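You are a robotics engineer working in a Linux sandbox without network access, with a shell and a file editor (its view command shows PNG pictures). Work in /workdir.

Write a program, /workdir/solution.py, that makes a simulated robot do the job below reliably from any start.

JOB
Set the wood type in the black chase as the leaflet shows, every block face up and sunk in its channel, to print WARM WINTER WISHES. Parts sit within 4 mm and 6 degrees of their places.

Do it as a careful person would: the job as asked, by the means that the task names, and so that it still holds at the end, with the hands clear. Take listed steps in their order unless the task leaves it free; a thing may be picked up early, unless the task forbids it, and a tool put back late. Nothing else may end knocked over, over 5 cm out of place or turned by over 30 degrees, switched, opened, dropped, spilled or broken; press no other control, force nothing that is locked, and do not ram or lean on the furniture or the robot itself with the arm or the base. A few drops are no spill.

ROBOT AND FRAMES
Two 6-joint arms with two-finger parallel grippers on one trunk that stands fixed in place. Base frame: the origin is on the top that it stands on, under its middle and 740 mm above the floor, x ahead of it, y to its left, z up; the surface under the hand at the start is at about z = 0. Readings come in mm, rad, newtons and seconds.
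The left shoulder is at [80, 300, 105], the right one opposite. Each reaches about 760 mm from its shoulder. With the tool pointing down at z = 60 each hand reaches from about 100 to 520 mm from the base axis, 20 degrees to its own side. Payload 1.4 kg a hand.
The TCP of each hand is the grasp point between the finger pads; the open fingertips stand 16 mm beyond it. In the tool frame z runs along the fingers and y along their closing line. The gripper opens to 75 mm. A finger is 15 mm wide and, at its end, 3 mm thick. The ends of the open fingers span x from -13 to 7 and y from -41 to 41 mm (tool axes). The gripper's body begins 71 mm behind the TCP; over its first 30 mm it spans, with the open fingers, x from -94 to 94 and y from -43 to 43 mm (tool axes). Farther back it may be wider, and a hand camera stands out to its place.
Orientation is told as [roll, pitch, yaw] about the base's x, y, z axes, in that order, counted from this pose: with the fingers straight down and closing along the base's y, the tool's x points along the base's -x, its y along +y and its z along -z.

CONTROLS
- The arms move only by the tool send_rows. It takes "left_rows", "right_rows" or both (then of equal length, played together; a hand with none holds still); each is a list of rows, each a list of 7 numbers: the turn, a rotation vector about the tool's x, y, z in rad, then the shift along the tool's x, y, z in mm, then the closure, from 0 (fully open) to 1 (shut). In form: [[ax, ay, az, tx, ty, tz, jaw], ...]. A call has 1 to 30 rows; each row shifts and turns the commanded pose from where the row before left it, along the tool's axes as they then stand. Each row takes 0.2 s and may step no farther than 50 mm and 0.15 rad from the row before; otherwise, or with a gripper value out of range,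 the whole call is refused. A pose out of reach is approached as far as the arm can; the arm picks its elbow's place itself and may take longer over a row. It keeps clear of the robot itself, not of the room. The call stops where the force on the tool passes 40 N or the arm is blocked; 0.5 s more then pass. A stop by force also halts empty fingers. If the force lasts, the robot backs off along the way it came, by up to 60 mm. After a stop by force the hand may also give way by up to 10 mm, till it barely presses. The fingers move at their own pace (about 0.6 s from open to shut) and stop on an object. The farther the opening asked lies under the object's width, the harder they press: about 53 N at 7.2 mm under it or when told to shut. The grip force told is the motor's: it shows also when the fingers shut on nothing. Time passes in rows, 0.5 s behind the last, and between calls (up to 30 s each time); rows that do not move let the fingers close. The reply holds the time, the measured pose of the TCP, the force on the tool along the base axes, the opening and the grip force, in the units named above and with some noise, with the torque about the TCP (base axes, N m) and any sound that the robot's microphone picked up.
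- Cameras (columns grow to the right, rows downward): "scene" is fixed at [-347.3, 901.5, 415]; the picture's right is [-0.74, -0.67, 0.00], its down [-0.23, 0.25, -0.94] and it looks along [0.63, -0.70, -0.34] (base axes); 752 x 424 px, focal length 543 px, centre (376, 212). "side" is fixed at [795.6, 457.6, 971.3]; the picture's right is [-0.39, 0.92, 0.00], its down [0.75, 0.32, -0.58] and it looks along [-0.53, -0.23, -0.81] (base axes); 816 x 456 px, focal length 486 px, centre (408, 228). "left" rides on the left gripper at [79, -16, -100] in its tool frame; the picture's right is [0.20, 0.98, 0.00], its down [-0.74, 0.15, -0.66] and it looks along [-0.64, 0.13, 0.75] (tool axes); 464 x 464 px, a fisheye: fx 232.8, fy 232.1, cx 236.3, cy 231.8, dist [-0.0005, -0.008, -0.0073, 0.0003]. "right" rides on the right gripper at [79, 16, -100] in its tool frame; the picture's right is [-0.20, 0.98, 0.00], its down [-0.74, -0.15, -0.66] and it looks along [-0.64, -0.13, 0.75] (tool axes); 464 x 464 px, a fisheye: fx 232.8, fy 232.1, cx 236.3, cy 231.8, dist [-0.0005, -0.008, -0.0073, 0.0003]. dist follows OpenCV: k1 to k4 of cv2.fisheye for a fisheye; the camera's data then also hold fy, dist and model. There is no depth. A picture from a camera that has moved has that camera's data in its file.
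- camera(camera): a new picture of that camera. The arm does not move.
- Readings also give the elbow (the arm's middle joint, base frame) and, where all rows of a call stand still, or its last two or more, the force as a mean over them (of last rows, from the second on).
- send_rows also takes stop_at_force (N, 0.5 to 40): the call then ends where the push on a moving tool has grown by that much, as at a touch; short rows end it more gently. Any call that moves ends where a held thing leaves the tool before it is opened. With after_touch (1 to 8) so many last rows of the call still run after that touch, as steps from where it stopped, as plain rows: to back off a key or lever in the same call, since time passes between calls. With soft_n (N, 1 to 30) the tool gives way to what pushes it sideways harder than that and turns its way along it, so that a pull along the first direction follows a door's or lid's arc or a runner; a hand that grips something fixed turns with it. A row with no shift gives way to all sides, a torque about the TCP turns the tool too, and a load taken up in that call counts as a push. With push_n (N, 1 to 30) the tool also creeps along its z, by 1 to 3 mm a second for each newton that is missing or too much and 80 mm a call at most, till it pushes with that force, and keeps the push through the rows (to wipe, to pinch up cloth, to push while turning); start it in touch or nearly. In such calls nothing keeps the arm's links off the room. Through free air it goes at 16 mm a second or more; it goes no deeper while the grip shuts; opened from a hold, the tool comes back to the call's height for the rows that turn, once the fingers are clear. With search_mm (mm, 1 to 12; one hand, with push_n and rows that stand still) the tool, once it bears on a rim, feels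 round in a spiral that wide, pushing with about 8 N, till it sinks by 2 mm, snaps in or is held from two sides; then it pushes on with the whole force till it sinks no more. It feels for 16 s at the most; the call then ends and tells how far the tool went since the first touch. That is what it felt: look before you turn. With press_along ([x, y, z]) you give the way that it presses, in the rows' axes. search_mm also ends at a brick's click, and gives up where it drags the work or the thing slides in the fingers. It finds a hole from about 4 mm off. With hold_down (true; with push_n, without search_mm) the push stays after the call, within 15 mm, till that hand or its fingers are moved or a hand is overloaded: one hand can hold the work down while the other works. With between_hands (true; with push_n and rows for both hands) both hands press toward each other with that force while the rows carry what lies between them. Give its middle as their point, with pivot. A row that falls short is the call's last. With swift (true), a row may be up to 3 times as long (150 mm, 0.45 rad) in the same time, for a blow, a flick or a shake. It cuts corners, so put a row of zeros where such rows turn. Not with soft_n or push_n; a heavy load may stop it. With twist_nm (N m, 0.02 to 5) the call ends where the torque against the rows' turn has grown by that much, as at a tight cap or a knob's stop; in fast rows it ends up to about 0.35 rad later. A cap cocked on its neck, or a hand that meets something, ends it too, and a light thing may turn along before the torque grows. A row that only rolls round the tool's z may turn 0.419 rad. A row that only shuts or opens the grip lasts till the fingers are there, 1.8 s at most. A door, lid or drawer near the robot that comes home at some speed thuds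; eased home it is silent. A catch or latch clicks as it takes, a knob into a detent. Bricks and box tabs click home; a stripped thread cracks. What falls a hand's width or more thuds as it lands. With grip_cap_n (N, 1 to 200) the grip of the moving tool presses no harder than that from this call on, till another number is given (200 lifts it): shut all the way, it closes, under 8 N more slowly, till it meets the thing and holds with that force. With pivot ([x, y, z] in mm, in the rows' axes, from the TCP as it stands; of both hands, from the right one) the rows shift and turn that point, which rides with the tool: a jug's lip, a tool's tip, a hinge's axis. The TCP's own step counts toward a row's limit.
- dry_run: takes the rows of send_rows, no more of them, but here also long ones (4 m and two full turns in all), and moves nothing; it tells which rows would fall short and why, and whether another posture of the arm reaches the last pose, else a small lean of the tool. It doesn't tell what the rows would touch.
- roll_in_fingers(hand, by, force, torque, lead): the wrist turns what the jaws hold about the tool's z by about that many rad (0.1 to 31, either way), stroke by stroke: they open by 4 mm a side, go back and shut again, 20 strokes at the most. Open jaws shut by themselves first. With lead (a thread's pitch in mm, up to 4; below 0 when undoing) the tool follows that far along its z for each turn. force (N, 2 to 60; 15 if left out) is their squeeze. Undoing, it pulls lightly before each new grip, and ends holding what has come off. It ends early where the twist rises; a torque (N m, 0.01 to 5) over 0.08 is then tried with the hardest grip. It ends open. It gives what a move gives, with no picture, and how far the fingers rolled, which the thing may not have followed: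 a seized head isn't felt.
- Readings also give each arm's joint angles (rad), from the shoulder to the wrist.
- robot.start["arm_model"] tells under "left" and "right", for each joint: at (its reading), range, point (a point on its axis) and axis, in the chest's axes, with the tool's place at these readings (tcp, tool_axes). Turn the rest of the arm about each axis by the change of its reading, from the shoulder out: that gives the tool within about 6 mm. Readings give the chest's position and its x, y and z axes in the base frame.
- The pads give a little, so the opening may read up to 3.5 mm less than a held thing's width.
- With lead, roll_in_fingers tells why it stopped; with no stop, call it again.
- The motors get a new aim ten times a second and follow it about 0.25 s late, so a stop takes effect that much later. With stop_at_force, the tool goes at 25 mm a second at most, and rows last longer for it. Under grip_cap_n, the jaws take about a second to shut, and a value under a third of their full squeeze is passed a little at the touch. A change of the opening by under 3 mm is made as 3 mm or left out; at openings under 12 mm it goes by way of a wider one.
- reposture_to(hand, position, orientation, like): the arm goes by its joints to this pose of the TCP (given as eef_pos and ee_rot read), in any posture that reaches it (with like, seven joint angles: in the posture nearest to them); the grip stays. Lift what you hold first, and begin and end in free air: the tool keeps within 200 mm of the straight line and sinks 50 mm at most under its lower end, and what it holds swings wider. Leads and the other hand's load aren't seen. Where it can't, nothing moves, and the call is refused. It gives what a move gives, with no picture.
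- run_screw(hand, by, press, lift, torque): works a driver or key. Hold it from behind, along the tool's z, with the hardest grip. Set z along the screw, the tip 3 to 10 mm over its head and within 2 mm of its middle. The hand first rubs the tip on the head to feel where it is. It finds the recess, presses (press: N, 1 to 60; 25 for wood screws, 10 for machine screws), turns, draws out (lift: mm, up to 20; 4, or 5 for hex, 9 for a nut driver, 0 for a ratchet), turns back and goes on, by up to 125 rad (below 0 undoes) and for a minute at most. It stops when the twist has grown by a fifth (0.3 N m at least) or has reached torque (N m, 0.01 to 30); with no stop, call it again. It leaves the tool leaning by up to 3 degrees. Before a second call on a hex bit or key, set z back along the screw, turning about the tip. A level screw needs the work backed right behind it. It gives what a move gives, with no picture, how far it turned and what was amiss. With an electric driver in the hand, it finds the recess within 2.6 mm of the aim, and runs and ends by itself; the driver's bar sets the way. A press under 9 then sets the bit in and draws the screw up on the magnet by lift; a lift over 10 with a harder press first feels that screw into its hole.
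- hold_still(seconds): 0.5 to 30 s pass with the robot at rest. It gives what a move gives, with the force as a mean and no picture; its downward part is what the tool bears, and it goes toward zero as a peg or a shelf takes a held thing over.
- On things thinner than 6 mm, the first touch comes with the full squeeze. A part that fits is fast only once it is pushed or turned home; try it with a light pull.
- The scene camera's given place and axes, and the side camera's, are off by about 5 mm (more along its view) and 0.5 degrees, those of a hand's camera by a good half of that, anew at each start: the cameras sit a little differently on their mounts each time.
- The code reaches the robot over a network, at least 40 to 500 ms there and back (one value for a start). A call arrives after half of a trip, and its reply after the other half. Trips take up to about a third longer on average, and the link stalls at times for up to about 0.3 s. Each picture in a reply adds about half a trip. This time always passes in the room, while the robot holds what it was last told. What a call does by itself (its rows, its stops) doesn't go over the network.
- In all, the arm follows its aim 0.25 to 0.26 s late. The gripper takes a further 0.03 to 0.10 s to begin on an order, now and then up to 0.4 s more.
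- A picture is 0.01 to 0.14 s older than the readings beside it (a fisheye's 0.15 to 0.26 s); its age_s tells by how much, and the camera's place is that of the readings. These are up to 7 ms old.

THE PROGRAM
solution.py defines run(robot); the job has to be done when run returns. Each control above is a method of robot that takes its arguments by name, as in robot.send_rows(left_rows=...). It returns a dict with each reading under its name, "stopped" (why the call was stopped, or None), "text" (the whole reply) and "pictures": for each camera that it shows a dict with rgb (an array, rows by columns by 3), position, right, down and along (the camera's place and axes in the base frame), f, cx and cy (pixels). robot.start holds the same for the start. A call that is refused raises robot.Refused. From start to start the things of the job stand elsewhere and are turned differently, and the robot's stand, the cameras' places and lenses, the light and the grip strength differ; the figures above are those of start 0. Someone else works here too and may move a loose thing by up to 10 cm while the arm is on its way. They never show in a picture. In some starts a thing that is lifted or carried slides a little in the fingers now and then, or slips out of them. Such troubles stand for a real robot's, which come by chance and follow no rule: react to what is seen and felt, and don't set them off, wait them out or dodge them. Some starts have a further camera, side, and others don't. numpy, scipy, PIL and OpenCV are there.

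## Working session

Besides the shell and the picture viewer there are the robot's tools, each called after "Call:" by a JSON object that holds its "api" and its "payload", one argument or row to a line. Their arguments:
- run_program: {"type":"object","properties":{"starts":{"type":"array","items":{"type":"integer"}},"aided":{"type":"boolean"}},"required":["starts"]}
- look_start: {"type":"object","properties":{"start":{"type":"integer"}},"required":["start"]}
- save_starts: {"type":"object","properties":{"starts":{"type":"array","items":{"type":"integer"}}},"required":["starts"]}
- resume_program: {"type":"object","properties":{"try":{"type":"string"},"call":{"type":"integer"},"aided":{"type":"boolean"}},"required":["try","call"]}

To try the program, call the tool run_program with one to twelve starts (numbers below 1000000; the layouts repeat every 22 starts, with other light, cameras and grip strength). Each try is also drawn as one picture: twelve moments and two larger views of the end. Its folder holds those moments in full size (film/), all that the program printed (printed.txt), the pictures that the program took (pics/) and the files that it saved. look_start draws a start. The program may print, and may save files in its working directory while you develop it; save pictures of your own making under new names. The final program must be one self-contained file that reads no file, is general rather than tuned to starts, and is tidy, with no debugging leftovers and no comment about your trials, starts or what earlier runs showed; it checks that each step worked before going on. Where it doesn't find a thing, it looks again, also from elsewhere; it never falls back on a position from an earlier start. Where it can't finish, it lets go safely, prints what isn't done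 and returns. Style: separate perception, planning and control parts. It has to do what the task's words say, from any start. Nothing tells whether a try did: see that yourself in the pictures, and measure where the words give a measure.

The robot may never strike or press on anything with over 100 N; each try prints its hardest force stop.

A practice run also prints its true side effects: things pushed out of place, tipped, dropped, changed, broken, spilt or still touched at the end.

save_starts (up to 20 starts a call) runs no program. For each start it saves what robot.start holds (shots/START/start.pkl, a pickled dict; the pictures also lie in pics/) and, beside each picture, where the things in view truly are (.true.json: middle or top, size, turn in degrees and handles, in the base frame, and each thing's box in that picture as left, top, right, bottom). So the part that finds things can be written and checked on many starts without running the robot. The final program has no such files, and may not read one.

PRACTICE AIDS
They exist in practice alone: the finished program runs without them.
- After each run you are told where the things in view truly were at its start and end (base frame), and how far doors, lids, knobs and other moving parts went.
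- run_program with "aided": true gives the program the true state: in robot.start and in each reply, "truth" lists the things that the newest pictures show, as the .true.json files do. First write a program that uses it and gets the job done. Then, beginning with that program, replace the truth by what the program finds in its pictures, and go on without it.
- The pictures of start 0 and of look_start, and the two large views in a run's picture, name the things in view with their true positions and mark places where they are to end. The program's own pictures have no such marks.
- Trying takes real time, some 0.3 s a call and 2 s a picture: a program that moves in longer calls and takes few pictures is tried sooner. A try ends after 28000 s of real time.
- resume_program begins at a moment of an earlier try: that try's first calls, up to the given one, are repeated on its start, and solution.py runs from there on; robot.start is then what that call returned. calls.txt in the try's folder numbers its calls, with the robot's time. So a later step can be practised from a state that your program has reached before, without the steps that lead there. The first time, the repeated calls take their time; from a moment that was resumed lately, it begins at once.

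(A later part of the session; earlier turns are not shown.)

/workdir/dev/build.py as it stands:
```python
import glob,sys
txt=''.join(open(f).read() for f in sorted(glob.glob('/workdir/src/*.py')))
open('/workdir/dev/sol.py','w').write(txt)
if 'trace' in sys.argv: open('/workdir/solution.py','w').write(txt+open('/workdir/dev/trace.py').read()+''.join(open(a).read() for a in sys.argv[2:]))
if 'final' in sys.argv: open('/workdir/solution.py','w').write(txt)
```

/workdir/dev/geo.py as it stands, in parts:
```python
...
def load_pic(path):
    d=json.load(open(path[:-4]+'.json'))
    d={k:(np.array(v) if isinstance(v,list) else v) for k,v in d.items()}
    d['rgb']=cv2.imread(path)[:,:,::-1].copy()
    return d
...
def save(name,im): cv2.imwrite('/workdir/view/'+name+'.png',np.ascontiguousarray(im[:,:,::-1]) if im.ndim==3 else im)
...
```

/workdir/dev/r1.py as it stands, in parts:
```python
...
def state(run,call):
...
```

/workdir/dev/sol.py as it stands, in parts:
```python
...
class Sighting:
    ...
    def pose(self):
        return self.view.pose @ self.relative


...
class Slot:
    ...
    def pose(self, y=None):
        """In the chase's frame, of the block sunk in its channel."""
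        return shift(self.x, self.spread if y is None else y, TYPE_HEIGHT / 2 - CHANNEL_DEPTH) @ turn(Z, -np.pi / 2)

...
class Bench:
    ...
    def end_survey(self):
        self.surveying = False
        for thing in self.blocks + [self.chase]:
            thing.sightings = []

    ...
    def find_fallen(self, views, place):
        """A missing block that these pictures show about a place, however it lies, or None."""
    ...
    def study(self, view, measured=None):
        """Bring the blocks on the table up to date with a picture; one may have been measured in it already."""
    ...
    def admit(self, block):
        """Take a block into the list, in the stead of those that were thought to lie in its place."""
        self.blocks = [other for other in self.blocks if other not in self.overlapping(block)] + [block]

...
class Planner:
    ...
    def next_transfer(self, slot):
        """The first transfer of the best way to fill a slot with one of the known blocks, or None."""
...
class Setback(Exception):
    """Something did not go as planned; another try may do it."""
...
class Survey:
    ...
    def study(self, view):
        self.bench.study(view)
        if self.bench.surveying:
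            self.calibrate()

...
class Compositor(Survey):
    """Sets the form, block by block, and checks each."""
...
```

View /workdir/runs/029_start84/film.png

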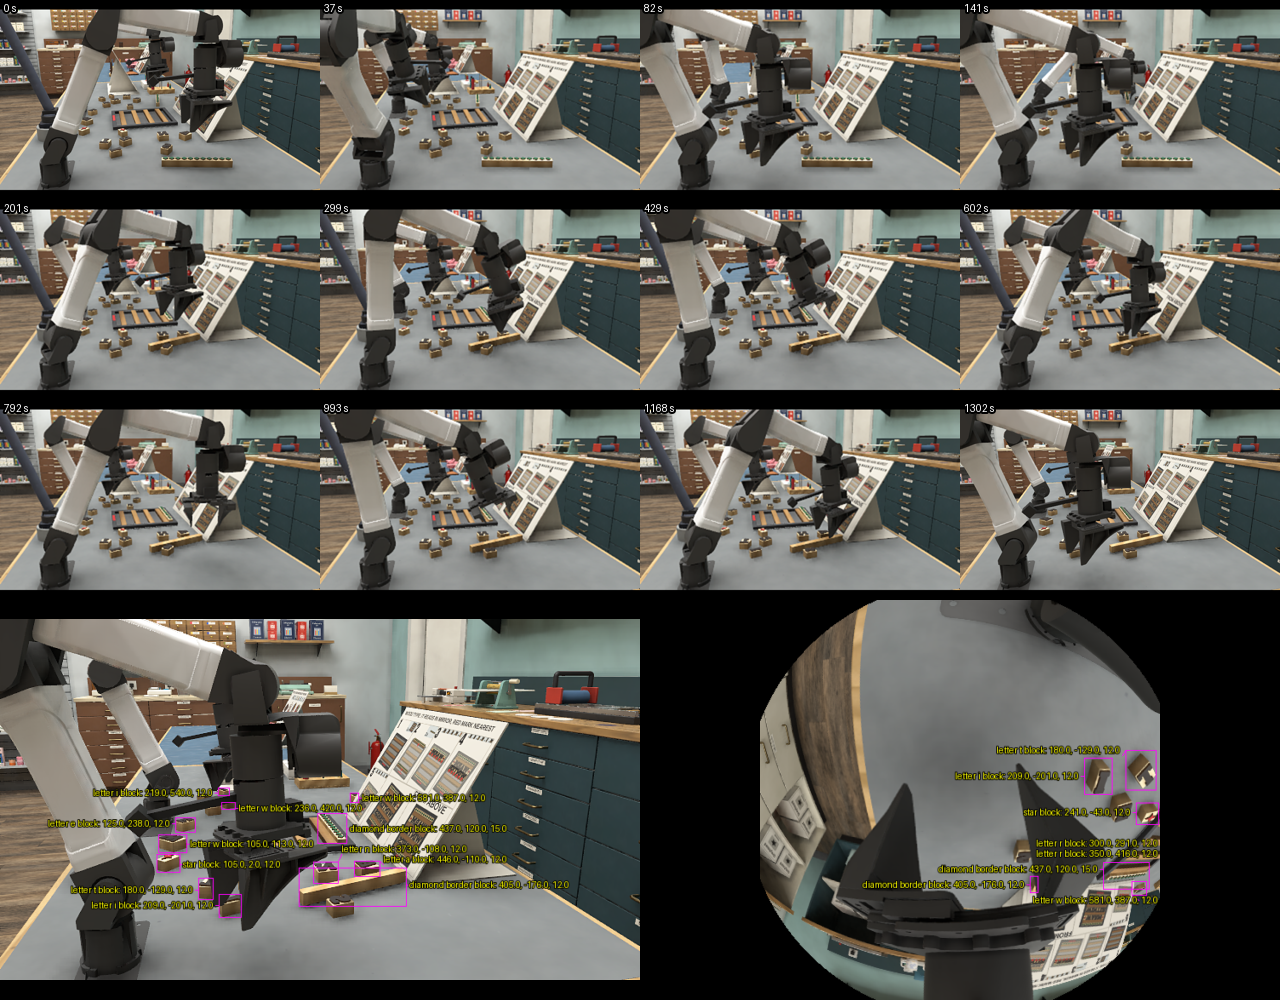

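```bash
cd /workdir/runs/029_start84; ls; ls pics | wc -l; wc -l calls.txt; grep -n "held thing" calls.txt | cut -c1-200; sed -n 1,3p calls.txt | cut -c1-300; cat /workdir/dev/trace.py
```

```text
calls.txt
film
film.png
pics
printed.txt
solution.py
214
593 calls.txt
1 1.0 s reposture_to
2 2.0 s reposture_to
3 2.2 s dry_run


# ---------------- practice-only tracing ----------------
import pickle as _pk, time as _tm, functools as _ft, traceback as _tb
np.set_printoptions(linewidth=220, suppress=True, precision=2)
_F = open("log.txt", "w"); _D = []; _S = dict(calls=0, t=0.0, pics=0, truth=None)
def _out(*a): print("%4d %6.1f" % (_S["calls"], _S["t"]), *a, file=_F, flush=True)
def _p(T): return None if T is None else "(%.1f %.1f %.1f | %.1f %.1f %.1f)" % (*T[:3, 3], *np.degrees(Rotation.from_matrix(T[:3, :3]).as_euler("xyz")))
def _wrap(owner, name, after=None, before=None):
    f = owner[name] if isinstance(owner, dict) else getattr(owner, name)
    static = not isinstance(owner, dict) and isinstance(owner.__dict__.get(name), staticmethod)
    @_ft.wraps(f)
    def g(*a, **k):
        if before: before(*a, **k)
        r = f(*a, **k)
        if after: after(r, *a, **k)
        return r
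    if isinstance(owner, dict): owner[name] = g
    else: setattr(owner, name, staticmethod(g) if static else g)
class _Robot:
    def __init__(s, r): s.r = r; s.start = r.start; s.Refused = r.Refused
    def __getattr__(s, n):
        def call(**k):
            rd = getattr(s.r, n)(**k); _S["calls"] += 1; _S["t"] = rd.get("time_s", _S["t"])
            if n == "camera": _S["pics"] += 1
            if n == "dry_run":
                _S["calls"] -= _DRY
                if "every row" not in rd["text"]: _out("DRY", rd["text"][:220])
                return rd
            _S["last"] = rd
            if rd.get("stopped") or "out of reach" in rd["text"]: _out("STOP", rd.get("stopped"), rd["text"][:300].replace("\n", " "))
            else:
                odd = [l for l in rd["text"].split("\n") if l.strip() and not re.match(r"(left|right|time|chest|truth|picture)[ _a-z]*:|.*(taken|joints allow)", l)]
                key = re.sub(r"[-\d.]+", "", " ".join(odd))[:60]
                _S.setdefault("odd", Counter())[key] += 1
                if odd and _S["odd"][key] <= 6: _out("TEXT", " | ".join(odd)[:250])
            return rd
        return call
_G = globals(); _DRY = 0
def _look(v, arm):
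    v.call = _S["calls"]
    pic = dict(_S["last"]["pictures"][arm.side]); pic["rgb"] = cv2.imencode(".png", pic["rgb"])[1]
    _D.append(("view", _S["calls"], arm.side, pic, arm.opening, arm.model.errors.copy(), _S["last"].get("truth")))
_wrap(Arm, "look", _look)
def _follow(r, arm, path, rest=1, touches=False):
    e = arm.tool[:3, 3] - arm.model.tool(path[-1])[:3, 3]
    _D.append(("move", _S["calls"], arm.side, path[-1].copy(), arm.joints.copy(), arm.command.copy(), arm.pulling.copy(), touches))
    _out("   mv", arm.side[0], len(path), arm.tool[:3, 3].round(), "err", e.round(1), ((arm.joints - path[-1]) * 1e3).round().astype(int), "F", _S["last"][arm.side + "_force"], "w", arm.opening, "T" if touches else "")
_wrap(Arm, "follow", _follow)
_wrap(Arm, "set_opening", lambda r, arm, o: _out("   open", o, arm.opening))
_wrap(_G, "search_chase", lambda r, v: _out("search_chase", r and (round(r.misfit, 2), round(r.share, 2), _p(r.pose))))
_wrap(_G, "sight_fingers", lambda r, v, m: _out("fingers", r and (round(r.misfit, 2), to_step(inv(m) @ inv(r.relative)))))
_wrap(_G, "search_leaflet", lambda r, v, c, *a: _out("leaflet", r is not None and _p(inv(c) @ r)))
_wrap(Survey, "calibrate", lambda r, s: _out("calib", _p(s.bench.chase.pose), [(m.errors * np.tile([1, 1, 1, 1e3, 1e3, 1e3], 3) * np.r_[[1] * 6, [1e3] * 3, [1] * 9]).round().astype(int) for m in s.models.values()]))
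def _study(r, b, v, m=None):
    if m is None: _out("study", "".join(k.sort.name + ("" if k.sure else "?") for k in b.blocks), "missing", "".join(s.name * n for s, n in b.missing().items()), "doubt", round(b.doubt.sum()))
_wrap(Bench, "study", _study)
_wrap(_G, "verify_block", lambda r, v, s, g: r[1] and _out("MISTAKEN", s.name, _p(g)))
_wrap(Arm, "anchor", lambda r, a: _out("   anchor", a.side, ((a.joints - a.command) * 1e3).round()))
_wrap(Bench, "lose", lambda r, b, k: _out("LOSE", k.sort.name, _p(k.pose)))
def _begin(r, s):
    for k in s.blocks: _out("block", k.sort.name, k.sure, _p(k.pose), len(k.sightings), np.round([x.misfit for x in k.sightings], 2))
_wrap(Bench, "end_survey", None, lambda b: _begin(None, b))
def _plan(T, p, slot): _out("PLAN", slot.name, T and (T.side, "set" if T.slot else "regrip", round(T.cost, 1), _p(T.block.pose), "->", _p(T.goal), "grip", _p(T.grip.approach)))
_wrap(Planner, "next_transfer", _plan)
def _sb(r, v, sort, guess, *a, **k):
    if _S.get("quiet"): return
    _out("  sight", sort.name, r and (round(r.misfit, 3), round(r.share, 2), _p(inv(guess) @ r.pose)))
    _D.append(("block", v.call if hasattr(v, "call") else _S["calls"], sort.name, r and r.relative, r and r.misfit, a, inv(v.pose) @ guess))
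_wrap(_G, "sight_block", _sb)
_wrap(Bench, "study", lambda *a: _S.update(quiet=False), lambda *a: _S.update(quiet=True))
def _sc(r, v, g, *a, **k):
    if "reaches" in k: return
    _out("  chase", r and (round(r.misfit, 2), round(r.share, 2), _p(inv(g) @ r.pose)))
    _D.append(("chase", v.call, r and r.relative, inv(v.pose) @ g, [(b.sort.name, inv(v.pose) @ b.pose) for b in (a[0] if a else [])]))
_wrap(_G, "sight_chase", _sc)
_wrap(Compositor, "bring", lambda r, s, arm, T: _out("  held", T.block.sort.name, r[1], _p(_S["hold"] @ inv(T.hold)), "nominal", _p(T.grip.hold @ inv(T.hold))), lambda s, arm, T: _S.update(hold=T.hold))
_wrap(Compositor, "inspect", lambda r, s, slot, b: _out("SET", slot.name, _p(inv(slot.pose(slot.packed)) @ inv(s.bench.chase.pose) @ b.pose)))
_wrap(Compositor, "justify", None, lambda *a: _out("JUSTIFY"))
def _proof(r, s):
    _out("PROOF", r)
    for slot in s.bench.slots: _out("  form", slot.name, slot.block and _p(inv(slot.pose()) @ inv(s.bench.chase.pose) @ slot.block.pose))
_wrap(Compositor, "proof", _proof, lambda *a: _out("PROOFING"))
_wrap(Survey, "search_again", None, lambda *a: _out("SEARCH AGAIN"))
_wrap(Survey, "hunt", None, lambda s, p: _out("HUNT", p.round(), "missing", "".join(k.name * n for k, n in s.bench.missing().items())))
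def _ff(r, b, views, place):
    _out("FALLEN", r and (r.sort.name, _p(r.pose)), "cpu", round(_tm.process_time() - _S["c0"], 1))
    _D.append(("hunt", [v.call for v in views], place, r and (r.sort.name, r.pose), b.chase.pose, b.leaflet, [(k.sort.name, k.pose, k.sure) for k in b.blocks]))
_wrap(Bench, "find_fallen", _ff, lambda *a: _S.update(c0=_tm.process_time()))
_wrap(_G, "fit_stray", lambda r, e, sort, *a: _out("  stray", sort.name, round(r[0], 2), _p(r[1])))
_wrap(Compositor, "look_anew", None, lambda *a: _out("LOOK ANEW"))
_wrap(Compositor, "recover", None, lambda *a: _out("SETBACK", _tb.format_exc().strip().split("\n")[-1]))
_run = run
def run(robot):
    t = _tm.process_time()
    try: _run(_Robot(robot))
    except BaseException: _out(_tb.format_exc()); raise
    finally:
        _out("END cpu", round(_tm.process_time() - t), "pics", _S["pics"], "rss", __import__("resource").getrusage(0).ru_maxrss // 1000); _pk.dump(_D, open("trace.pkl", "wb"))
```

```bash
cd /workdir/dev; cat x1.py; cat > x9.py <<'E'

_work = Compositor.work_on
_N = dict(n=0)
def _work_on(s, slot):
    _N["n"] += 1
    if s.bench.slots.index(slot) > 1 or _N["n"] > 8: raise Setback("enough")
    return _work(s, slot)
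Compositor.work_on = _work_on
E
python3 build.py trace x1.py x9.py; cat ../src/g_stray.py
```

```text
Compositor.TRIES=20

# ---- Fallen blocks: find what the known things do not explain, and fit a box to that in several pictures ----

TABLE, STEEL, IRON, MARK, RAIL, RAIL_SIDE, WOOD_TOP, WOOD_SIDE, PALE, INK, ANYTHING = range(11)

# How these look beside the table: log brightness, yellowness and redness, each from and to.
LOOKS = np.float32([
    [(-0.35, 0.15), (-0.05, 0.1), (-0.05, 0.05)], [(-1.3, 0.55), (-0.05, 0.12), (-0.05, 0.05)],
    [(-2.0, -0.25), (-0.05, 0.12), (-0.05, 0.05)], [(-0.7, 0.2), (0.5, 1.3), (0.2, 0.7)],
    [(-0.3, 0.12), (0.52, 0.75), (-0.1, 0.0)], [(-2.0, -0.7), (0.3, 0.9), (-0.1, 0.05)],
    [(0.15, 0.7), (0.42, 0.7), (-0.1, 0.0)], [(-1.0, -0.15), (0.48, 0.8), (-0.12, 0.0)],
    [(0.05, 0.6), (0.22, 0.42), (-0.1, 0.0)], [(-2.2, -0.25), (-0.3, 0.25), (-0.5, 0.05)],
    [(-9, 9), (-9, 9), (-9, 9)]])
LOOK_AXES = np.float32([[1 / 3, 1, 0.5], [1 / 3, 0, -1], [1 / 3, -1, 0.5]])
LOOK_SPREAD = np.float32([0.25, 0.22, 0.15])
PLAIN_LIGHT = {TABLE: 0.0, RAIL: -0.03, PALE: 0.33}

QUARTER_TURNS = np.array([to_pose(np.r_[0, 0, 0, vector]) for vector in Rotation.create_group("O").as_rotvec()]).round()


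def box_between(frame, *spans):
    low, high = np.transpose(spans)
    return frame @ shift(*(low + high) / 2), (high - low) / 2


def chase_solids(chase):
    """The parts of the chase: look, pose and half sizes."""
    (length, breadth), (inner, end), depth = CHASE_OUTSIDE, CHASE_INSIDE, (-CHASE_TOP, 0)
    parts = [(MARK, RED_MARK[:2], (-RED_MARK[2], RED_MARK[2]), (-1, 0.2)),
             (STEEL, (-inner, inner), (-end, end), (-CHASE_TOP, -CHANNEL_DEPTH))]
    for sign in (1, -1):
        parts += [(IRON, sorted((sign * inner, sign * length)), (-breadth, breadth), depth)]
        parts += [(RAIL, sorted((sign * low, sign * high)), (-end, end), depth) for low, high in RAILS]
        parts += [(IRON, (-inner, inner), sorted((sign * end, sign * breadth)), depth)]
        parts += [(IRON, (x - RAILS[0][0], x + RAILS[0][0]), sorted((sign * half, sign * end)), depth)
                  for step in STEPS for x, half, _ in step if half < end]
    return [(look, *box_between(chase, *spans)) for look, *spans in parts]


def cast_rays(view, solids):
    """Per pixel, the distance and the look of what it should show. The look of a solid may be a block's sort."""
    eye, rays = view.pose[:3, 3], view.lens.rays @ view.pose[:3, :3].T
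    distance, looks = np.full(rays.shape[:2], 600.0), np.full(rays.shape[:2], ANYTHING)
    for look, pose, half in solids:
        toward = pose[:3, 3] - eye
        hit = rays @ toward > (np.sqrt(toward @ toward - half @ half) if norm(toward) > norm(half) else -np.inf)
        origin, directions = -toward @ pose[:3, :3], rays[hit] @ pose[:3, :3]
        enter, leave = box_crossing(origin, directions, -half, half)
        nearest = (0 < enter) & (enter < np.minimum(leave, distance[hit]))
        points = (origin + directions * enter[:, None])[nearest]
        hit[hit], top = nearest, points[:, Z] > half[Z] - 0.01
        distance[hit] = enter[nearest]
        if isinstance(look, Sort):
            looks[hit] = np.where(top, np.where(look.inked(points), INK, PALE), WOOD_SIDE)
        else:
            looks[hit] = np.where(top | (look != RAIL), look, RAIL_SIDE)
    return distance, looks


def look_costs(colours, looks):
    """Per look, from 0 to 1, how unlike it the colours are."""
    return np.array([(((colours - np.clip(colours, *limits.T)) / LOOK_SPREAD) ** 2).sum(-1) for limits in looks]).clip(0, 1)


class Evidence:
    """How much better than the known things a stray block explains the pixels of a picture.

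    The gains are for plain wood that faces up, aslant and sideways, then likewise for a shoulder and for ink.
    """

    def __init__(self, view, solids):
        self.view = view
        distance, looks = cast_rays(view, solids)
        self.distance = cv2.dilate(np.float32(distance), np.ones((3, 3)))
        colours = np.log(blur(view.image, 0.5) + 0.03) @ LOOK_AXES
        table = (looks == TABLE) & (view.clear > 0)
        colours -= np.median(colours[table if table.sum() > 500 else view.clear > 0], axis=0)
        light, weight = 0, 0
        for look, plain in PLAIN_LIGHT.items():
            fits = (looks == look) & (np.abs(colours[..., 1] - LOOKS[look, 1].mean()) < 0.15)
            fits = cv2.erode(fits * view.clear, np.ones((3, 3)))
            light, weight = light + fits * np.clip(colours[..., 0] - plain, -0.6, 0.3), weight + fits
        colours[..., 0] -= blur(light, 18) / (blur(weight, 18) + 0.02)
        costs, shaded = (look_costs(colours, LOOKS - np.float32([(darker, 0), (0, 0), (0, 0)])) for darker in (0, 0.5))
        costs[INK] = np.minimum(costs[INK], costs[MARK])
        away = np.array([cv2.distanceTransform(np.uint8(looks != look), cv2.DIST_L2, 3) for look in range(len(LOOKS))])
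        surprise = (np.minimum(costs, shaded + 0.35) + 0.4 * np.maximum(away - 1, 0)).min(0).clip(0, 1)
        up, side, ink = np.minimum(costs[WOOD_TOP], costs[PALE] + 0.3), costs[WOOD_SIDE], costs[INK]
        plain = np.array([up, np.min([up, side, costs[RAIL]], 0) + 0.12, side])
        bare = np.minimum(plain, costs[PALE])
        costs = [*plain, *np.minimum(bare, ink + 0.4), *np.minimum(ink, bare + 0.4)]
        self.gains = np.array([blur(np.float32((surprise - cost) * view.clear * (looks != ANYTHING)), 0.8) for cost in costs])

    def lookup(self, points, kinds):
        """The gains at these points, each of its kind; 0 where they are hidden."""
        pixels = self.view.pixels(points)
        shown = norm(points - self.view.pose[:3, 3], axis=-1) < sample(self.distance, pixels) + 4
        pixels[..., 1] += kinds * self.view.lens.size[1]
        return sample(self.gains.reshape(-1, self.view.lens.size[0]), pixels) * shown


def stray_seeds(evidence, points):
    """The few of these points at which all pictures show something unexplained."""
    scores = []
    for picture in evidence:
        pixels = picture.view.pixels(points)
        odd = sample(blur(np.maximum(picture.gains.max(0), 0), 5), pixels)
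        scores.append(np.where(sample(picture.view.clear, pixels) > 0.99, odd, 0.12))
    score, seeds = np.exp(np.log(np.add(scores, 0.02)).mean(0)), []
    while score.max(initial=0) > 0.2 and len(seeds) < 3:
        seeds.append(points[score.argmax()])
        score[norm((points - seeds[-1])[:, :2], axis=1) < 35] = 0
    return seeds


def stray_support(evidence, sort, poses, solids):
    """How well the pictures agree with a block at each of these poses, and how well it would lie there; 1 at best."""
    points, normals = carry(poses, sort.skin), sort.skin_normals @ np.swapaxes(poses[:, :3, :3], 1, 2)
    kinds = np.digitize(-normals[..., Z], (-0.85, -0.25)) + 3 * (sort.skin_normals[:, Z] > 0) * (1 + sort.inked(sort.skin))
    support = 0
    for picture in evidence:
        rays = picture.view.pose[:3, 3] - points
        facing = (rays * normals).sum(-1) / norm(rays, axis=-1)
        front = facing > 0
        facing[front] *= picture.lookup(points[front], kinds[front])
        support = support + (facing * front * sort.skin_shares).sum(1) * 4 / len(evidence)
    edges = carry(poses, sort.edges)
    gap = np.min([edges[..., Z]] + [box_distance(edges, pose, half) for _, pose, half in solids], 0).min(1)
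    return support - 0.03 * np.maximum(np.abs(gap) - 1, 0)


def fit_stray(evidence, sort, seed, solids):
    """The support and the pose of the block of this sort that fits best about a point: many random climbs at once."""
    def supports(poses):
        return in_batches(lambda some: stray_support(evidence, sort, some, solids), poses)

    random = np.random.default_rng(0)
    solids = [solid for solid in solids if box_distance(seed, *solid[1:]) < 2 * sort.half[X] + 15]
    turns = QUARTER_TURNS[np.abs(QUARTER_TURNS[:, X, X]) >= sort.is_border]
    scale = np.r_[sort.half[X] / 15 if sort.is_border else 1, 1, 1, 0.08, np.full(2, 1.2 / max(sort.half[X], 15))]
    steps = random.normal(size=(4000, 6)) * scale * (7, 7, 7, 3, 3, 0)
    steps[::2, 3:] = 0
    poses = shift(*seed) @ turn(Z, random.uniform(0, 2 * np.pi, 4000)) @ random.choice(turns, 4000) @ to_pose(steps)
    levels = [0] + [pose[2, 3] + half[Z] for look, pose, half in solids if look != ANYTHING]
    poses = shift(z=random.choice(np.unique(np.round(levels)), 4000) - carry(poses, sort.corners)[..., Z].min(1)) @ poses
    for spread, keep in zip(np.geomspace(4, 0.3, 24), [60] * 4 + [30] * 4 + [15] * 3 + [3] + [48] * 4 + [12] * 3 + [4] * 5):
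        poses = poses[np.argsort(-supports(poses))[:keep]]
        poses = (poses[:, None] @ turns).reshape(-1, 4, 4) if keep == 3 else poses
        steps = random.normal(size=(len(poses), 20, 6)) * scale * spread * (random.random((len(poses), 20, 6)) < 0.6)
        trials = poses[:, None] @ to_pose(steps * (np.arange(20) > 0)[:, None])
        support = supports(trials.reshape(-1, 4, 4)).reshape(len(poses), -1)
        poses = trials[np.arange(len(poses)), support.argmax(1)]
    return support.max(), come_to_rest(sort, poses[support.max(1).argmax()], levels)


def come_to_rest(sort, pose, levels):
    """A block that seems to lie nearly flat and nearly at one of these heights lies just so."""
    way_up = QUARTER_TURNS[(pose @ QUARTER_TURNS)[:, 2, Z].argmax()]
    flat = levelled(pose @ way_up, pose[2, 3]) @ inv(way_up)
    gap = min(np.subtract(levels, carry(flat, sort.corners)[:, Z].min()), key=abs)
    near = abs(gap) < 3 and norm(carry(flat, sort.corners) - carry(pose, sort.corners), axis=1).max() < 4
    return shift(z=gap) @ flat if near else pose
```

Call:
{"api": "run_program", "payload": {
  "starts": [84],
  "aided": true
}}

```text
start 84: the program ran to its end; ended at 195 s after 116 calls; force stops 0; side effects: none; picture: runs/030_start84/film.png
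truly, at the start (base frame, mm): diamond border block middle [461.0, 397.0, 12.0], turned -101.0 degrees; diamond border block middle [421.0, -306.0, 12.0], turned -14.0 degrees; star block middle [105.0, 2.0, 12.0], turned -45.0 degrees; letter w block middle [105.0, 113.0, 12.0], turned 132.0 degrees; letter a block middle [449.0, -121.0, 12.0], turned -62.0 degrees; letter r block middle [300.0, 291.0, 12.0], turned 0.0 degrees; letter m block middle [303.0, 507.0, 12.0], turned -8.0 degrees; star block middle [241.0, -43.0, 12.0], turned -158.0 degrees; letter w block middle [581.0, 387.0, 12.0], turned 101.0 degrees; letter i block middle [209.0, -201.0, 12.0], turned 107.0 degrees; letter n block middle [373.0, -108.0, 12.0], turned -178.0 degrees; letter t block middle [180.0, -129.0, 12.0], turned 160.0 degrees; letter e block middle [125.0, 238.0, 12.0], turned 128.0 degrees; letter r block middle [350.0, 416.0, 12.0], turned -41.0 degrees; letter w block middle [236.0, 420.0, 12.0], turned 24.0 degrees; letter i block middle [219.0, 540.0, 12.0], turned -149.0 degrees
truly, at the end (base frame, mm): diamond border block middle [438.0, 119.0, 15.0], turned -90.0 degrees; diamond border block middle [232.0, 121.0, 15.0], turned 90.0 degrees; star block middle [105.0, 2.0, 12.0], turned -45.0 degrees; letter w block middle [105.0, 113.0, 12.0], turned 132.0 degrees; letter a block middle [449.0, -121.0, 12.0], turned -62.0 degrees; letter r block middle [300.0, 291.0, 12.0], turned 0.0 degrees; letter m block middle [303.0, 507.0, 12.0], turned -8.0 degrees; star block middle [241.0, -43.0, 12.0], turned -158.0 degrees; letter w block middle [581.0, 387.0, 12.0], turned 101.0 degrees; letter i block middle [209.0, -201.0, 12.0], turned 107.0 degrees; letter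 n block middle [373.0, -108.0, 12.0], turned -178.0 degrees; letter t block middle [180.0, -129.0, 12.0], turned 160.0 degrees; letter e block middle [125.0, 238.0, 12.0], turned 128.0 degrees; letter r block middle [350.0, 416.0, 12.0], turned -41.0 degrees; letter w block middle [236.0, 420.0, 12.0], turned 24.0 degrees; letter i block middle [219.0, 540.0, 12.0], turned -149.0 degrees
Not done: enough. Still open: * of *WARM*, W of *WARM*, A of *WARM*, R of *WARM*, M of *WARM*, * of *WARM*, W of WINTER, I of WINTER, N of WINTER, T of WINTER, E of WINTER, R of WINTER, W of WISHES, I of WISHES, S of WISHES, H of WISHES, E of WISHES, S of WISHES.
```

```bash
cd /workdir/runs/029_start84; ls pics | grep png | tr '\n' ' '; echo; sed -n 95,150p calls.txt | awk '{printf "%s:%s:%s ", $1,$2,$4}'; echo; cat pics/$(ls pics | grep json | sed -n 30p); cat /workdir/dev/geo.py | head -40
```

```text
000_left.png 000_right.png 000_scene.png 000_side.png 005_right.png 012_right.png 016_right.png 021_right.png 025_right.png 029_right.png 033_right.png 039_left.png 043_left.png 048_left.png 052_left.png 056_left.png 059_left.png 063_left.png 067_left.png 071_left.png 075_left.png 080_left.png 083_left.png 087_left.png 114_left.png 126_left.png 132_right.png 150_right.png 153_right.png 157_right.png 160_right.png 164_right.png 167_right.png 172_right.png 175_right.png 193_right.png 196_right.png 200_right.png 203_right.png 221_right.png 224_right.png 228_right.png 231_right.png 246_right.png 250_right.png 253_right.png 256_right.png 271_right.png 275_right.png 278_right.png 282_right.png 297_right.png 301_right.png 304_right.png 308_right.png 323_right.png 327_right.png 330_right.png 333_right.png 348_right.png 351_right.png 354_right.png 359_right.png 374_right.png 377_right.png 380_right.png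 384_right.png 399_right.png 402_right.png 405_right.png 410_right.png 424_right.png 428_right.png 431_right.png 435_right.png 452_right.png 455_right.png 458_right.png 462_right.png 477_right.png 480_right.png 483_right.png 487_right.png 502_right.png 505_right.png 508_right.png 511_right.png 526_right.png 529_right.png 532_right.png 536_right.png 551_right.png 554_right.png 557_right.png 561_right.png 576_right.png 579_right.png 582_right.png 585_right.png 600_right.png 603_right.png 606_right.png 610_right.png 627_right.png 630_right.png 633_right.png 637_right.png 
95:160.1:send_rows 96:161.2:send_rows 97:162.6:send_rows 98:167.5:send_rows 99:168.6:send_rows 100:169.9:send_rows 101:171.6:send_rows 102:173.2:send_rows 103:173.3:camera 104:174.6:dry_run 105:179.7:send_rows 106:179.8:dry_run 107:182.7:send_rows 108:182.9:camera 109:185.2:send_rows 110:185.3:dry_run 111:186.8:send_rows 112:187.0:dry_run 113:188.7:send_rows 114:190.1:send_rows 115:190.3:dry_run 116:192.2:send_rows 117:192.4:dry_run 118:194.9:send_rows 119:196.4:send_rows 120:197.3:reposture_to 121:198.8:send_rows 122:199.3:dry_run 123:201.2:send_rows 124:201.4:camera 125:203.2:dry_run 126:208.1:send_rows 127:208.2:camera 128:210.0:dry_run 129:212.4:send_rows 130:212.6:camera 131:214.6:dry_run 132:218.3:send_rows 133:218.4:camera 134:232.7:dry_run 135:234.8:send_rows 136:234.9:camera 137:237.2:dry_run 138:241.0:send_rows 139:241.2:camera 140:242.8:dry_run 141:249.5:send_rows 142:250.4:send_rows 143:250.6:camera 144:251.9:dry_run 145:254.4:send_rows 146:254.6:camera 147:267.2:dry_run 148:271.5:send_rows 149:272.8:send_rows 150:272.9:dry_run 
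{"position": [326.5, -60.7, 220.1], "right": [0.9338, -0.0571, 0.3531], "down": [-0.233, -0.8461, 0.4795], "along": [0.2714, -0.53, -0.8034], "f": 232.8, "cx": 236.3, "cy": 231.8, "fy": 232.1, "dist": [-0.0005, -0.008, -0.0073, 0.0003], "model": "fisheye", "age_s": 0.226}import numpy as np, cv2, json, pickle, glob
from scipy.spatial.transform import Rotation as Rot
def load_pic(path):
    d=json.load(open(path[:-4]+'.json'))
    d={k:(np.array(v) if isinstance(v,list) else v) for k,v in d.items()}
    d['rgb']=cv2.imread(path)[:,:,::-1].copy()
    return d
def cam_T(p):
    T=np.eye(4); R=np.array([p['right'],p['down'],p['along']]).T
    u,_,vt=np.linalg.svd(R); T[:3,:3]=u@vt; T[:3,3]=p['position']; return T
def proj_c(p,Pc):
    x,y,z=Pc[...,0],Pc[...,1],Pc[...,2]
    if p.get('model')=='fisheye':
        r=np.hypot(x,y)+1e-9; th=np.arctan2(r,z); k=p['dist']; t2=th*th
        d=th*(1+t2*(k[0]+t2*(k[1]+t2*(k[2]+t2*k[3]))))/r
        return np.stack([p['f']*x*d+p['cx'],p['fy']*y*d+p['cy']],-1)
    z=np.maximum(z,1e-3)
    return np.stack([p['f']*x/z+p['cx'],p['f']*y/z+p['cy']],-1)
def proj(p,P,T=None):
    T=cam_T(p) if T is None else T
    return proj_c(p,(np.asarray(P,float)-T[:3,3])@T[:3,:3])
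def ray_c(p,uv):
    uv=np.asarray(uv,float)
    if p.get('model')=='fisheye':
        x=(uv[...,0]-p['cx'])/p['f']; y=(uv[...,1]-p['cy'])/p['fy']; d=np.hypot(x,y)+1e-9; th=d.copy(); k=p['dist']
        for _ in range(6):
            t2=th*th; th=d/(1+t2*(k[0]+t2*(k[1]+t2*(k[2]+t2*k[3]))))
        s=np.sin(th)/d
        return np.stack([x*s,y*s,np.cos(th)],-1)
    x=(uv[...,0]-p['cx'])/p['f']; y=(uv[...,1]-p['cy'])/p['f']
    return np.stack([x,y,np.ones_like(x)],-1)
def back(p,uv,z,T=None):
    T=cam_T(p) if T is None else T
    d=ray_c(p,uv)@T[:3,:3].T
    return T[:3,3]+d*((z-T[2,3])/d[...,2])[...,None]
def ortho(p,x0,x1,y0,y1,z,res=1.0,T=None,interp=cv2.INTER_CUBIC):
    # picture: up = +x, left = +y
    xs=np.arange(x1,x0,-res); ys=np.arange(y1,y0,-res)
    P=np.stack(np.broadcast_arrays(xs[:,None],ys[None,:],z),-1)
    uv=proj(p,P,T).astype(np.float32)
```

```bash
cd /workdir/dev; python3 - <<'E'
import geo, numpy as np, cv2
fs=['132','150','153','157','160','164','167','172','175','193','196','200']
ims=[geo.load_pic(f'/workdir/runs/029_start84/pics/{f}_right.png')['rgb'] for f in fs]
for f,i in zip(fs,ims): cv2.putText(i,f,(5,20),0,0.7,(255,255,0),2)
geo.save('a',np.vstack([np.hstack(ims[i:i+4]) for i in (0,4,8)]))
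E
```

```text
(no output)
```

View /workdir/view/a.png

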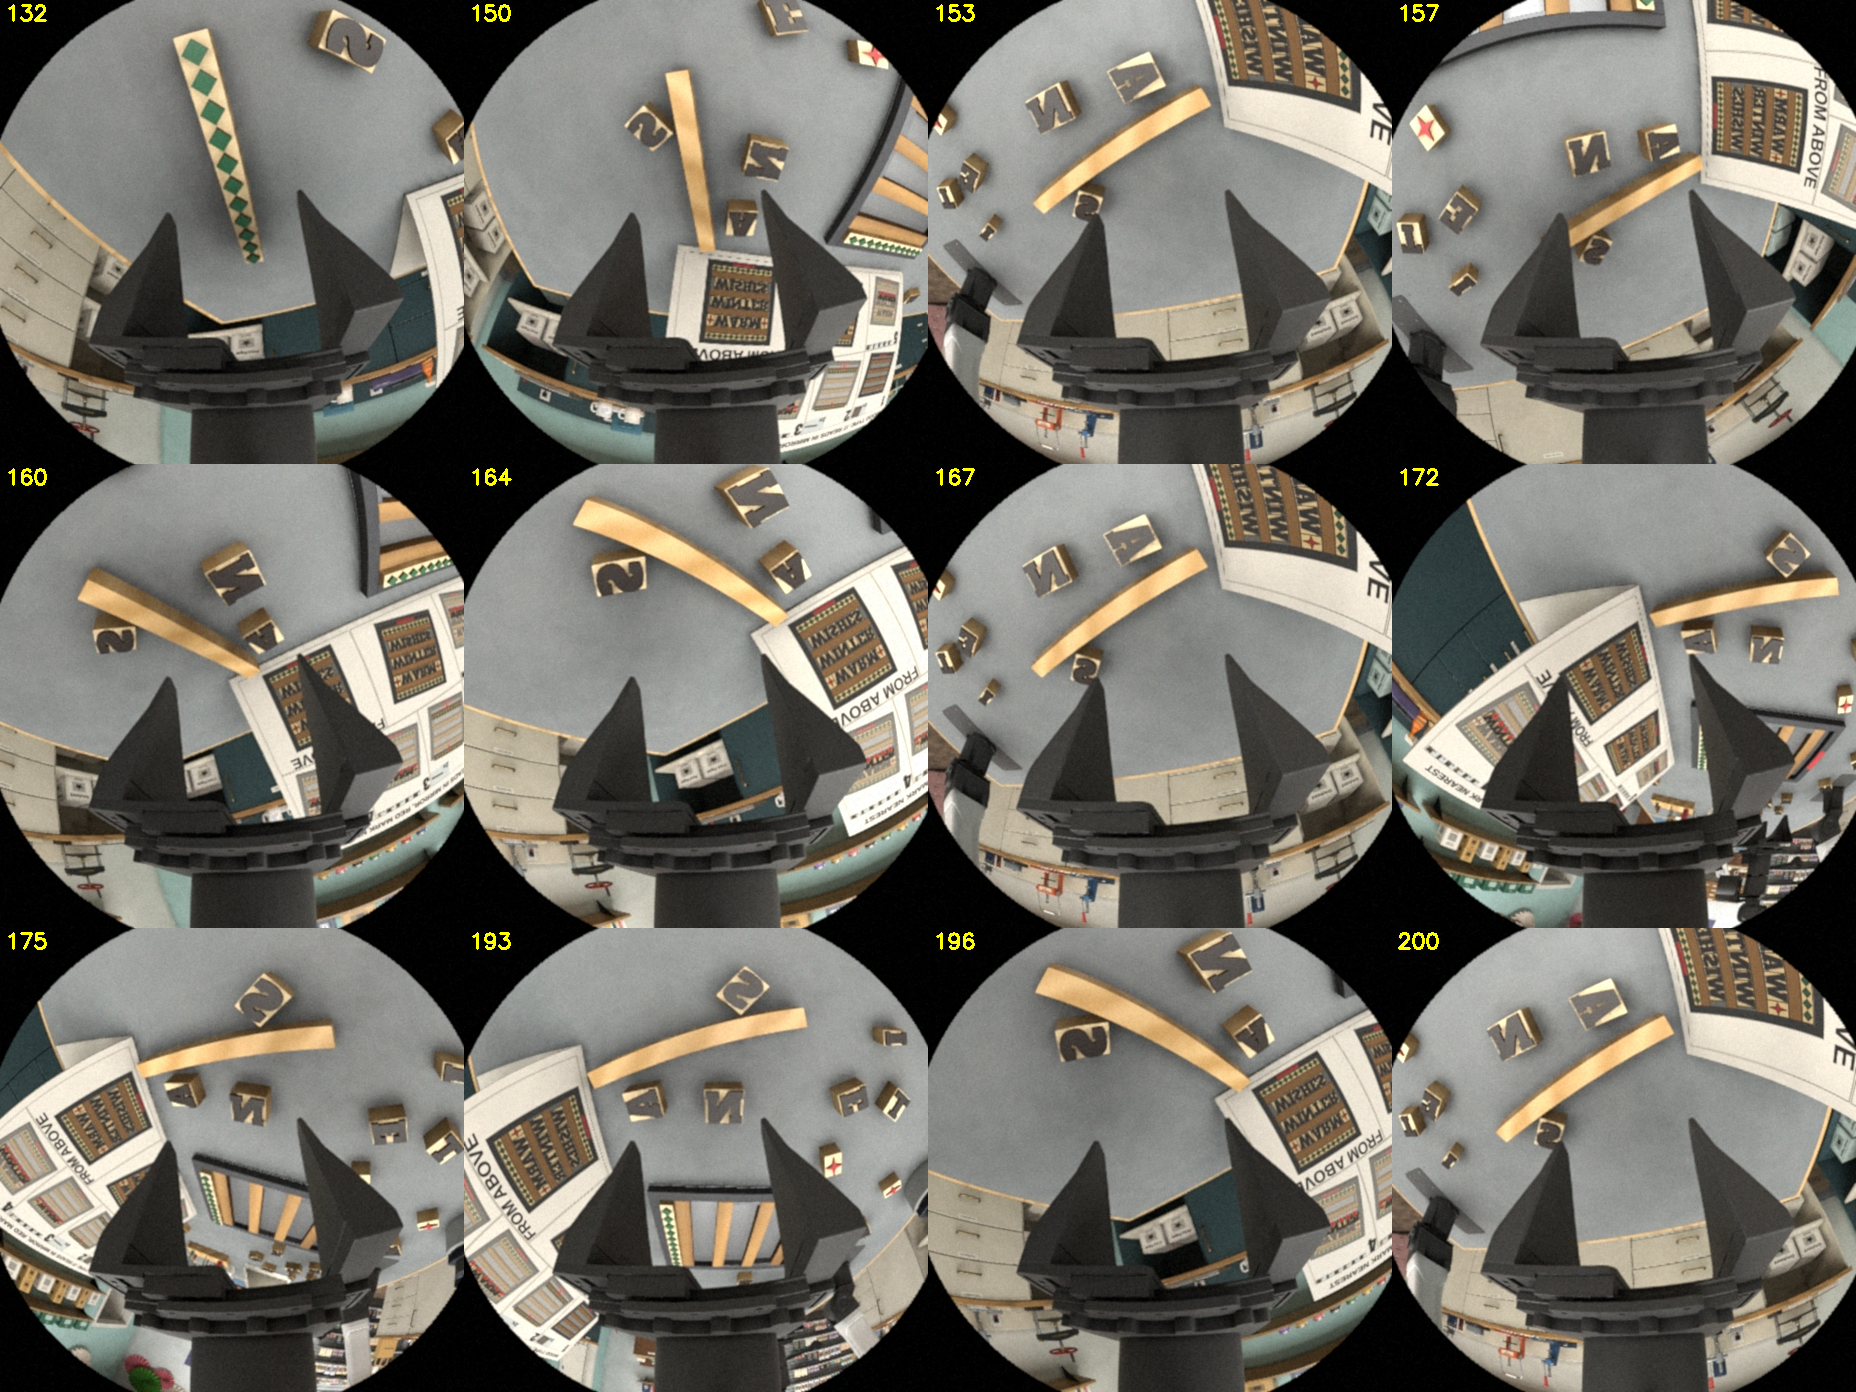

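```bash
cd /workdir/dev; cat r1.py; cat tr.py; cat ../src/b_glyphs_tail.py
```

```text
import tr,sys,re,glob,time
from sol import *
def parse(s):
    v=np.array(s.replace('|','').split(),float); T=shift(*v[:3]); T[:3,:3]=Rotation.from_euler('xyz',v[3:],degrees=True).as_matrix(); return T
def state(run,call):
    D,M,V=tr.load(run); L=open(glob.glob(f'/workdir/runs/{run}')[0]+'/log.txt').read().split('\n')
    L=[l for l in L if l.split() and l.split()[0].isdigit() and int(l.split()[0])<=call]
    chase=parse(re.search(r'\((.*?)\)',[l for l in L if ' calib ' in l][-1])[1])
    class S: pose=chase
    b=Bench(S); b.leaflet=chase@parse(re.search(r'\((.*?)\)',[l for l in L if ' leaflet ' in l][-1])[1]); b.furnish()
    for l in L:
        m=re.match(r' *\d+ +\S+ block (\S) True \((.*?)\)',l)
        if m: b.blocks.append(Thing(parse(m[2]),SORTS[m[1]]))
    class A: pass
    arms={}
    for h in M:
        a=A(); a.model=M[h]; a.side=h; a.joints=[e for e in D if e[0]=='move' and e[2]==h and e[1]<=call][-1][4]; a.barred=[]; arms[h]=a
    P=Planner(arms,b); b.bare[:]=True
    return D,M,V,b,P,arms
if __name__=='__main__':
    D,M,V,b,P,arms=state('026_start61',94)
    side='left'; q=arms[side].joints; print(q,P.clearance(side,q,None,False),P.bodies[side].shyness(q))
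    T=P.next_transfer(b.slots[0]); m=M[side]
    blk=[k for k in b.blocks if k.sort.is_border and k.pose[1,3]>0][0]
    g=P.pick_options(blk)[0][2]; e=m.joints(raised(blk.pose@g.approach),nearest=True); print(e,P.clearance(side,e,None,False))
    st=P.stations[side]; st=st[P.clearance(side,st,None,False)>16]; print(len(P.stations[side]),len(st))
    t=time.time()
    a=np.array([P.leg(side,q,s,None) is not None for s in st]); c=np.array([P.leg(side,s,e,None) is not None for s in st]); print(a.sum(),c.sum(),(a&c).sum(),time.time()-t)
    print(st[a]); 
    o=np.argsort(norm(st-q,axis=1)+norm(st-e,axis=1)); print(np.flatnonzero(a[o]))
    path=np.linspace(q,e,25)
    cen,rad=P.bodies[side].balls(path)
    print(np.c_[P.clearance(side,path,None,False),-P.bodies[side].shyness(path),np.array([(box_distance(cen[:,2:],*x)-rad[2:]).min(-1) for x in b.furniture]).T].round())
import geo,pickle,glob,time
from sol import *
np.set_printoptions(linewidth=200,suppress=True,precision=2)
def load(run):
    "views by call"
    d=sorted(glob.glob(f'/workdir/runs/{run}*'),key=len)[0]; D=pickle.load(open(d+'/trace.pkl','rb'))
    V={}; models={}
    for e in D:
        if e[0]=='view':
            _,call,side,pic,op,err=e[:6]
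            if pic['rgb'].ndim<3: pic['rgb']=cv2.imdecode(pic['rgb'],1)
            if side not in models:
                st=geo.start(12); m=ArmModel(side,st['pictures'][side],read_pose(st,side)); m.lens=Lens(pic); models[side]=m; m.cast=1; m.cast=colour_cast(m.view(pic,75))
            V[call]=e
    last={e[2]:e[5] for e in V.values()}
    for s,m in models.items(): m.set_errors(last[s]); m.fingers=True
    return D,models,{c:models[e[2]].view(e[3],e[4]) for c,e in V.items()}
def show(v): return (np.clip(v.image,0,1)*255).astype(np.uint8).copy()
EITHER_WAY_UP = "=*I"
NEARLY_EITHER_WAY_UP = "HNS"

# A leaflet's frame: origin in the middle of its foot, facing -x.
LEAFLET_HALF_WIDTH, LEAFLET_LENGTH, LEAFLET_LEAN, LEAFLET_FOOTING = 210.0, 305.0, 0.51, 190.0

# The bench in the chase's frame: the stretch that belongs to this job, and what stands at the next workplace.
WORKPLACE = ((-345.0, 345.0), (-570.0, 520.0))
NEXT_LEAFLET = (52.0, 698.0)
NEXT_THINGS = (((110, 275), (458, 570), 32), ((120, 265), (472, 556), 115), ((90, 220), (620, 830), 50))  # x, y, height

# The robot's trunk in the base frame: the feet of the mast and of the arms as boxes, the posts on them as balls.
FEET = (((-41, 41), (-41, 41), (0, 50)), ((26, 94), (199, 401), (0, 61)), ((26, 94), (-401, -199), (0, 61)))
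POSTS = [(-0.18 * z, 0, z, 28) for z in range(40, 400, 25)] + [(60, y, z, 48) for y in (300, -300) for z in (50, 81, 105)]

OTHER = {"left": "right", "right": "left"}

# The hand, in the tool's frame. A finger's points: x, distance out from its pad, z.
FINGER_BACK = ((8.0, 1.9, 12), (7.9, 4.9, -4), (8.1, 6.6, -14), (8.1, 19.1, -44))
FINGER_HEEL = ((-6.45, -0.7, 9), (-14.7, -0.7, 0), (-41.6, 1.1, -30))
FINGER_REST = ((7.5, 0, 16), (7.5, 1.5, 16), (-1, 0, 16), (-1, 1.5, 16), (8, 0, -20), (8, 25, -54), (8, 25, -66),
               (8, 0, -66), (-70, 1, -62), (-70, 25, -62))
FULL_OPENING = 75.0
PINCH = np.array([1.0, 0.0, 11.0])  # the middle of the pads' hold on a block

# Balls that fill the left arm, as x, y, z, radius: upper arm, forearm, wrist (each in its joint's frame), hand, finger.
LINK_BALLS = {1: [(0, 0, z, 42) for z in (0, 53, 106, 159, 212, 264)],
              2: [(-60, 0, z, 42) for z in (40, 90, 140, 190)] + [(-60, 0, 245, 47)],
              4: [(0, 0, -35, 38), (0, 0, 0, 36), (0, 0, 40, 36), (-52, 0, 0, 38), (-80, 0, 0, 40)]}
HAND_BALLS = ([(x, y, -82, 21) for x in (-76, -44, -12) for y in (-27, 0, 27)]
              + [(87, -17, -109, 22), (52, -10, -118, 16), (15, -4, -127, 18)])
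FINGER_BALLS = [(3, 0, 11, 5), (-2, 1, -6, 10), (-4, 5, -27, 13), (-24, 2, -26, 10), (-4, 12, -52, 17), (-32, 8, -50, 16),
                (-58, 5, -55, 13), (-82, 3, -59, 11)]
```

```bash
cd /workdir/dev; cat > w1.py <<'E'
import r1,geo,tr
from sol import *
D,M,V,b,P,arms=r1.state('030_start84',90)
m=M['right']
def view(n): return m.view(geo.load_pic(f'/workdir/runs/029_start84/pics/{n}_right.png'),75)
bs=[k for k in b.blocks if k.sort.is_border]
far=[k for k in bs if k.pose[1,3]>0][0]; b.slots[0].block=far; far.pose=b.chase.pose@b.slots[0].pose()
b.blocks.remove([k for k in bs if k is not far][0]); b.end_survey()
def pp(T): return T[:3,3].round(1), np.degrees(Rotation.from_matrix(T[:3,:3]).as_euler('xyz')).round(1)
for ns in ((150,153,157,160),(164,167,172,175),(193,196,200,203),(221,224,228,231)):
    vs=[view(n) for n in ns]
    for v in vs: b.study(v)
    k=b.find_fallen(vs,np.array([405.,-176,20]))
    print(ns,k and pp(k.pose))
    if k:
        b.admit(k); T=P.next_transfer(b.slots[1]); print(T.side,T.cost,T.grip.width,pp(T.grip.approach),pp(T.goal)); b.blocks.remove(k)
E
python3 w1.py
```

```text
(150, 153, 157, 160) (array([ 410.8, -177.5,    8.5]), array([  90. ,    0. , -164.2]))
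right 0.9262652812583485 23.0 (array([-1., 16.,  0.]), array([90.,  0.,  0.])) (array([ 479.7, -259.2,   14.1]), array([ 25.8,   0. , 120. ]))
(164, 167, 172, 175) (array([ 412.1, -175.9,   17. ]), array([ -81.5,    0.1, -163.8]))
right 1.258871044241518 23.0 (array([ -1., -16.,   0.]), array([-90.,   0.,   0.])) (array([ 478.7, -319.2,   14.1]), array([ -25.8,    0. , -150. ]))
(193, 196, 200, 203) (array([ 411.5, -177.2,   12.2]), array([ -90. ,    0. , -163.7]))
right 1.1959675263177547 23.0 (array([ -1., -16.,   0.]), array([-90.,   0.,   0.])) (array([ 478.7, -319.2,   14.1]), array([ -25.8,    0. , -150. ]))
(221, 224, 228, 231) (array([ 411.8, -179.3,   15.9]), array([-89.5,  -0.1,  15.8]))
right 1.0011421517262777 23.0 (array([  1., -16.,   0.]), array([ 90.,   0., 180.])) (array([ 479.7, -259.2,   14.1]), array([-25.8,   0. , -60. ]))
```

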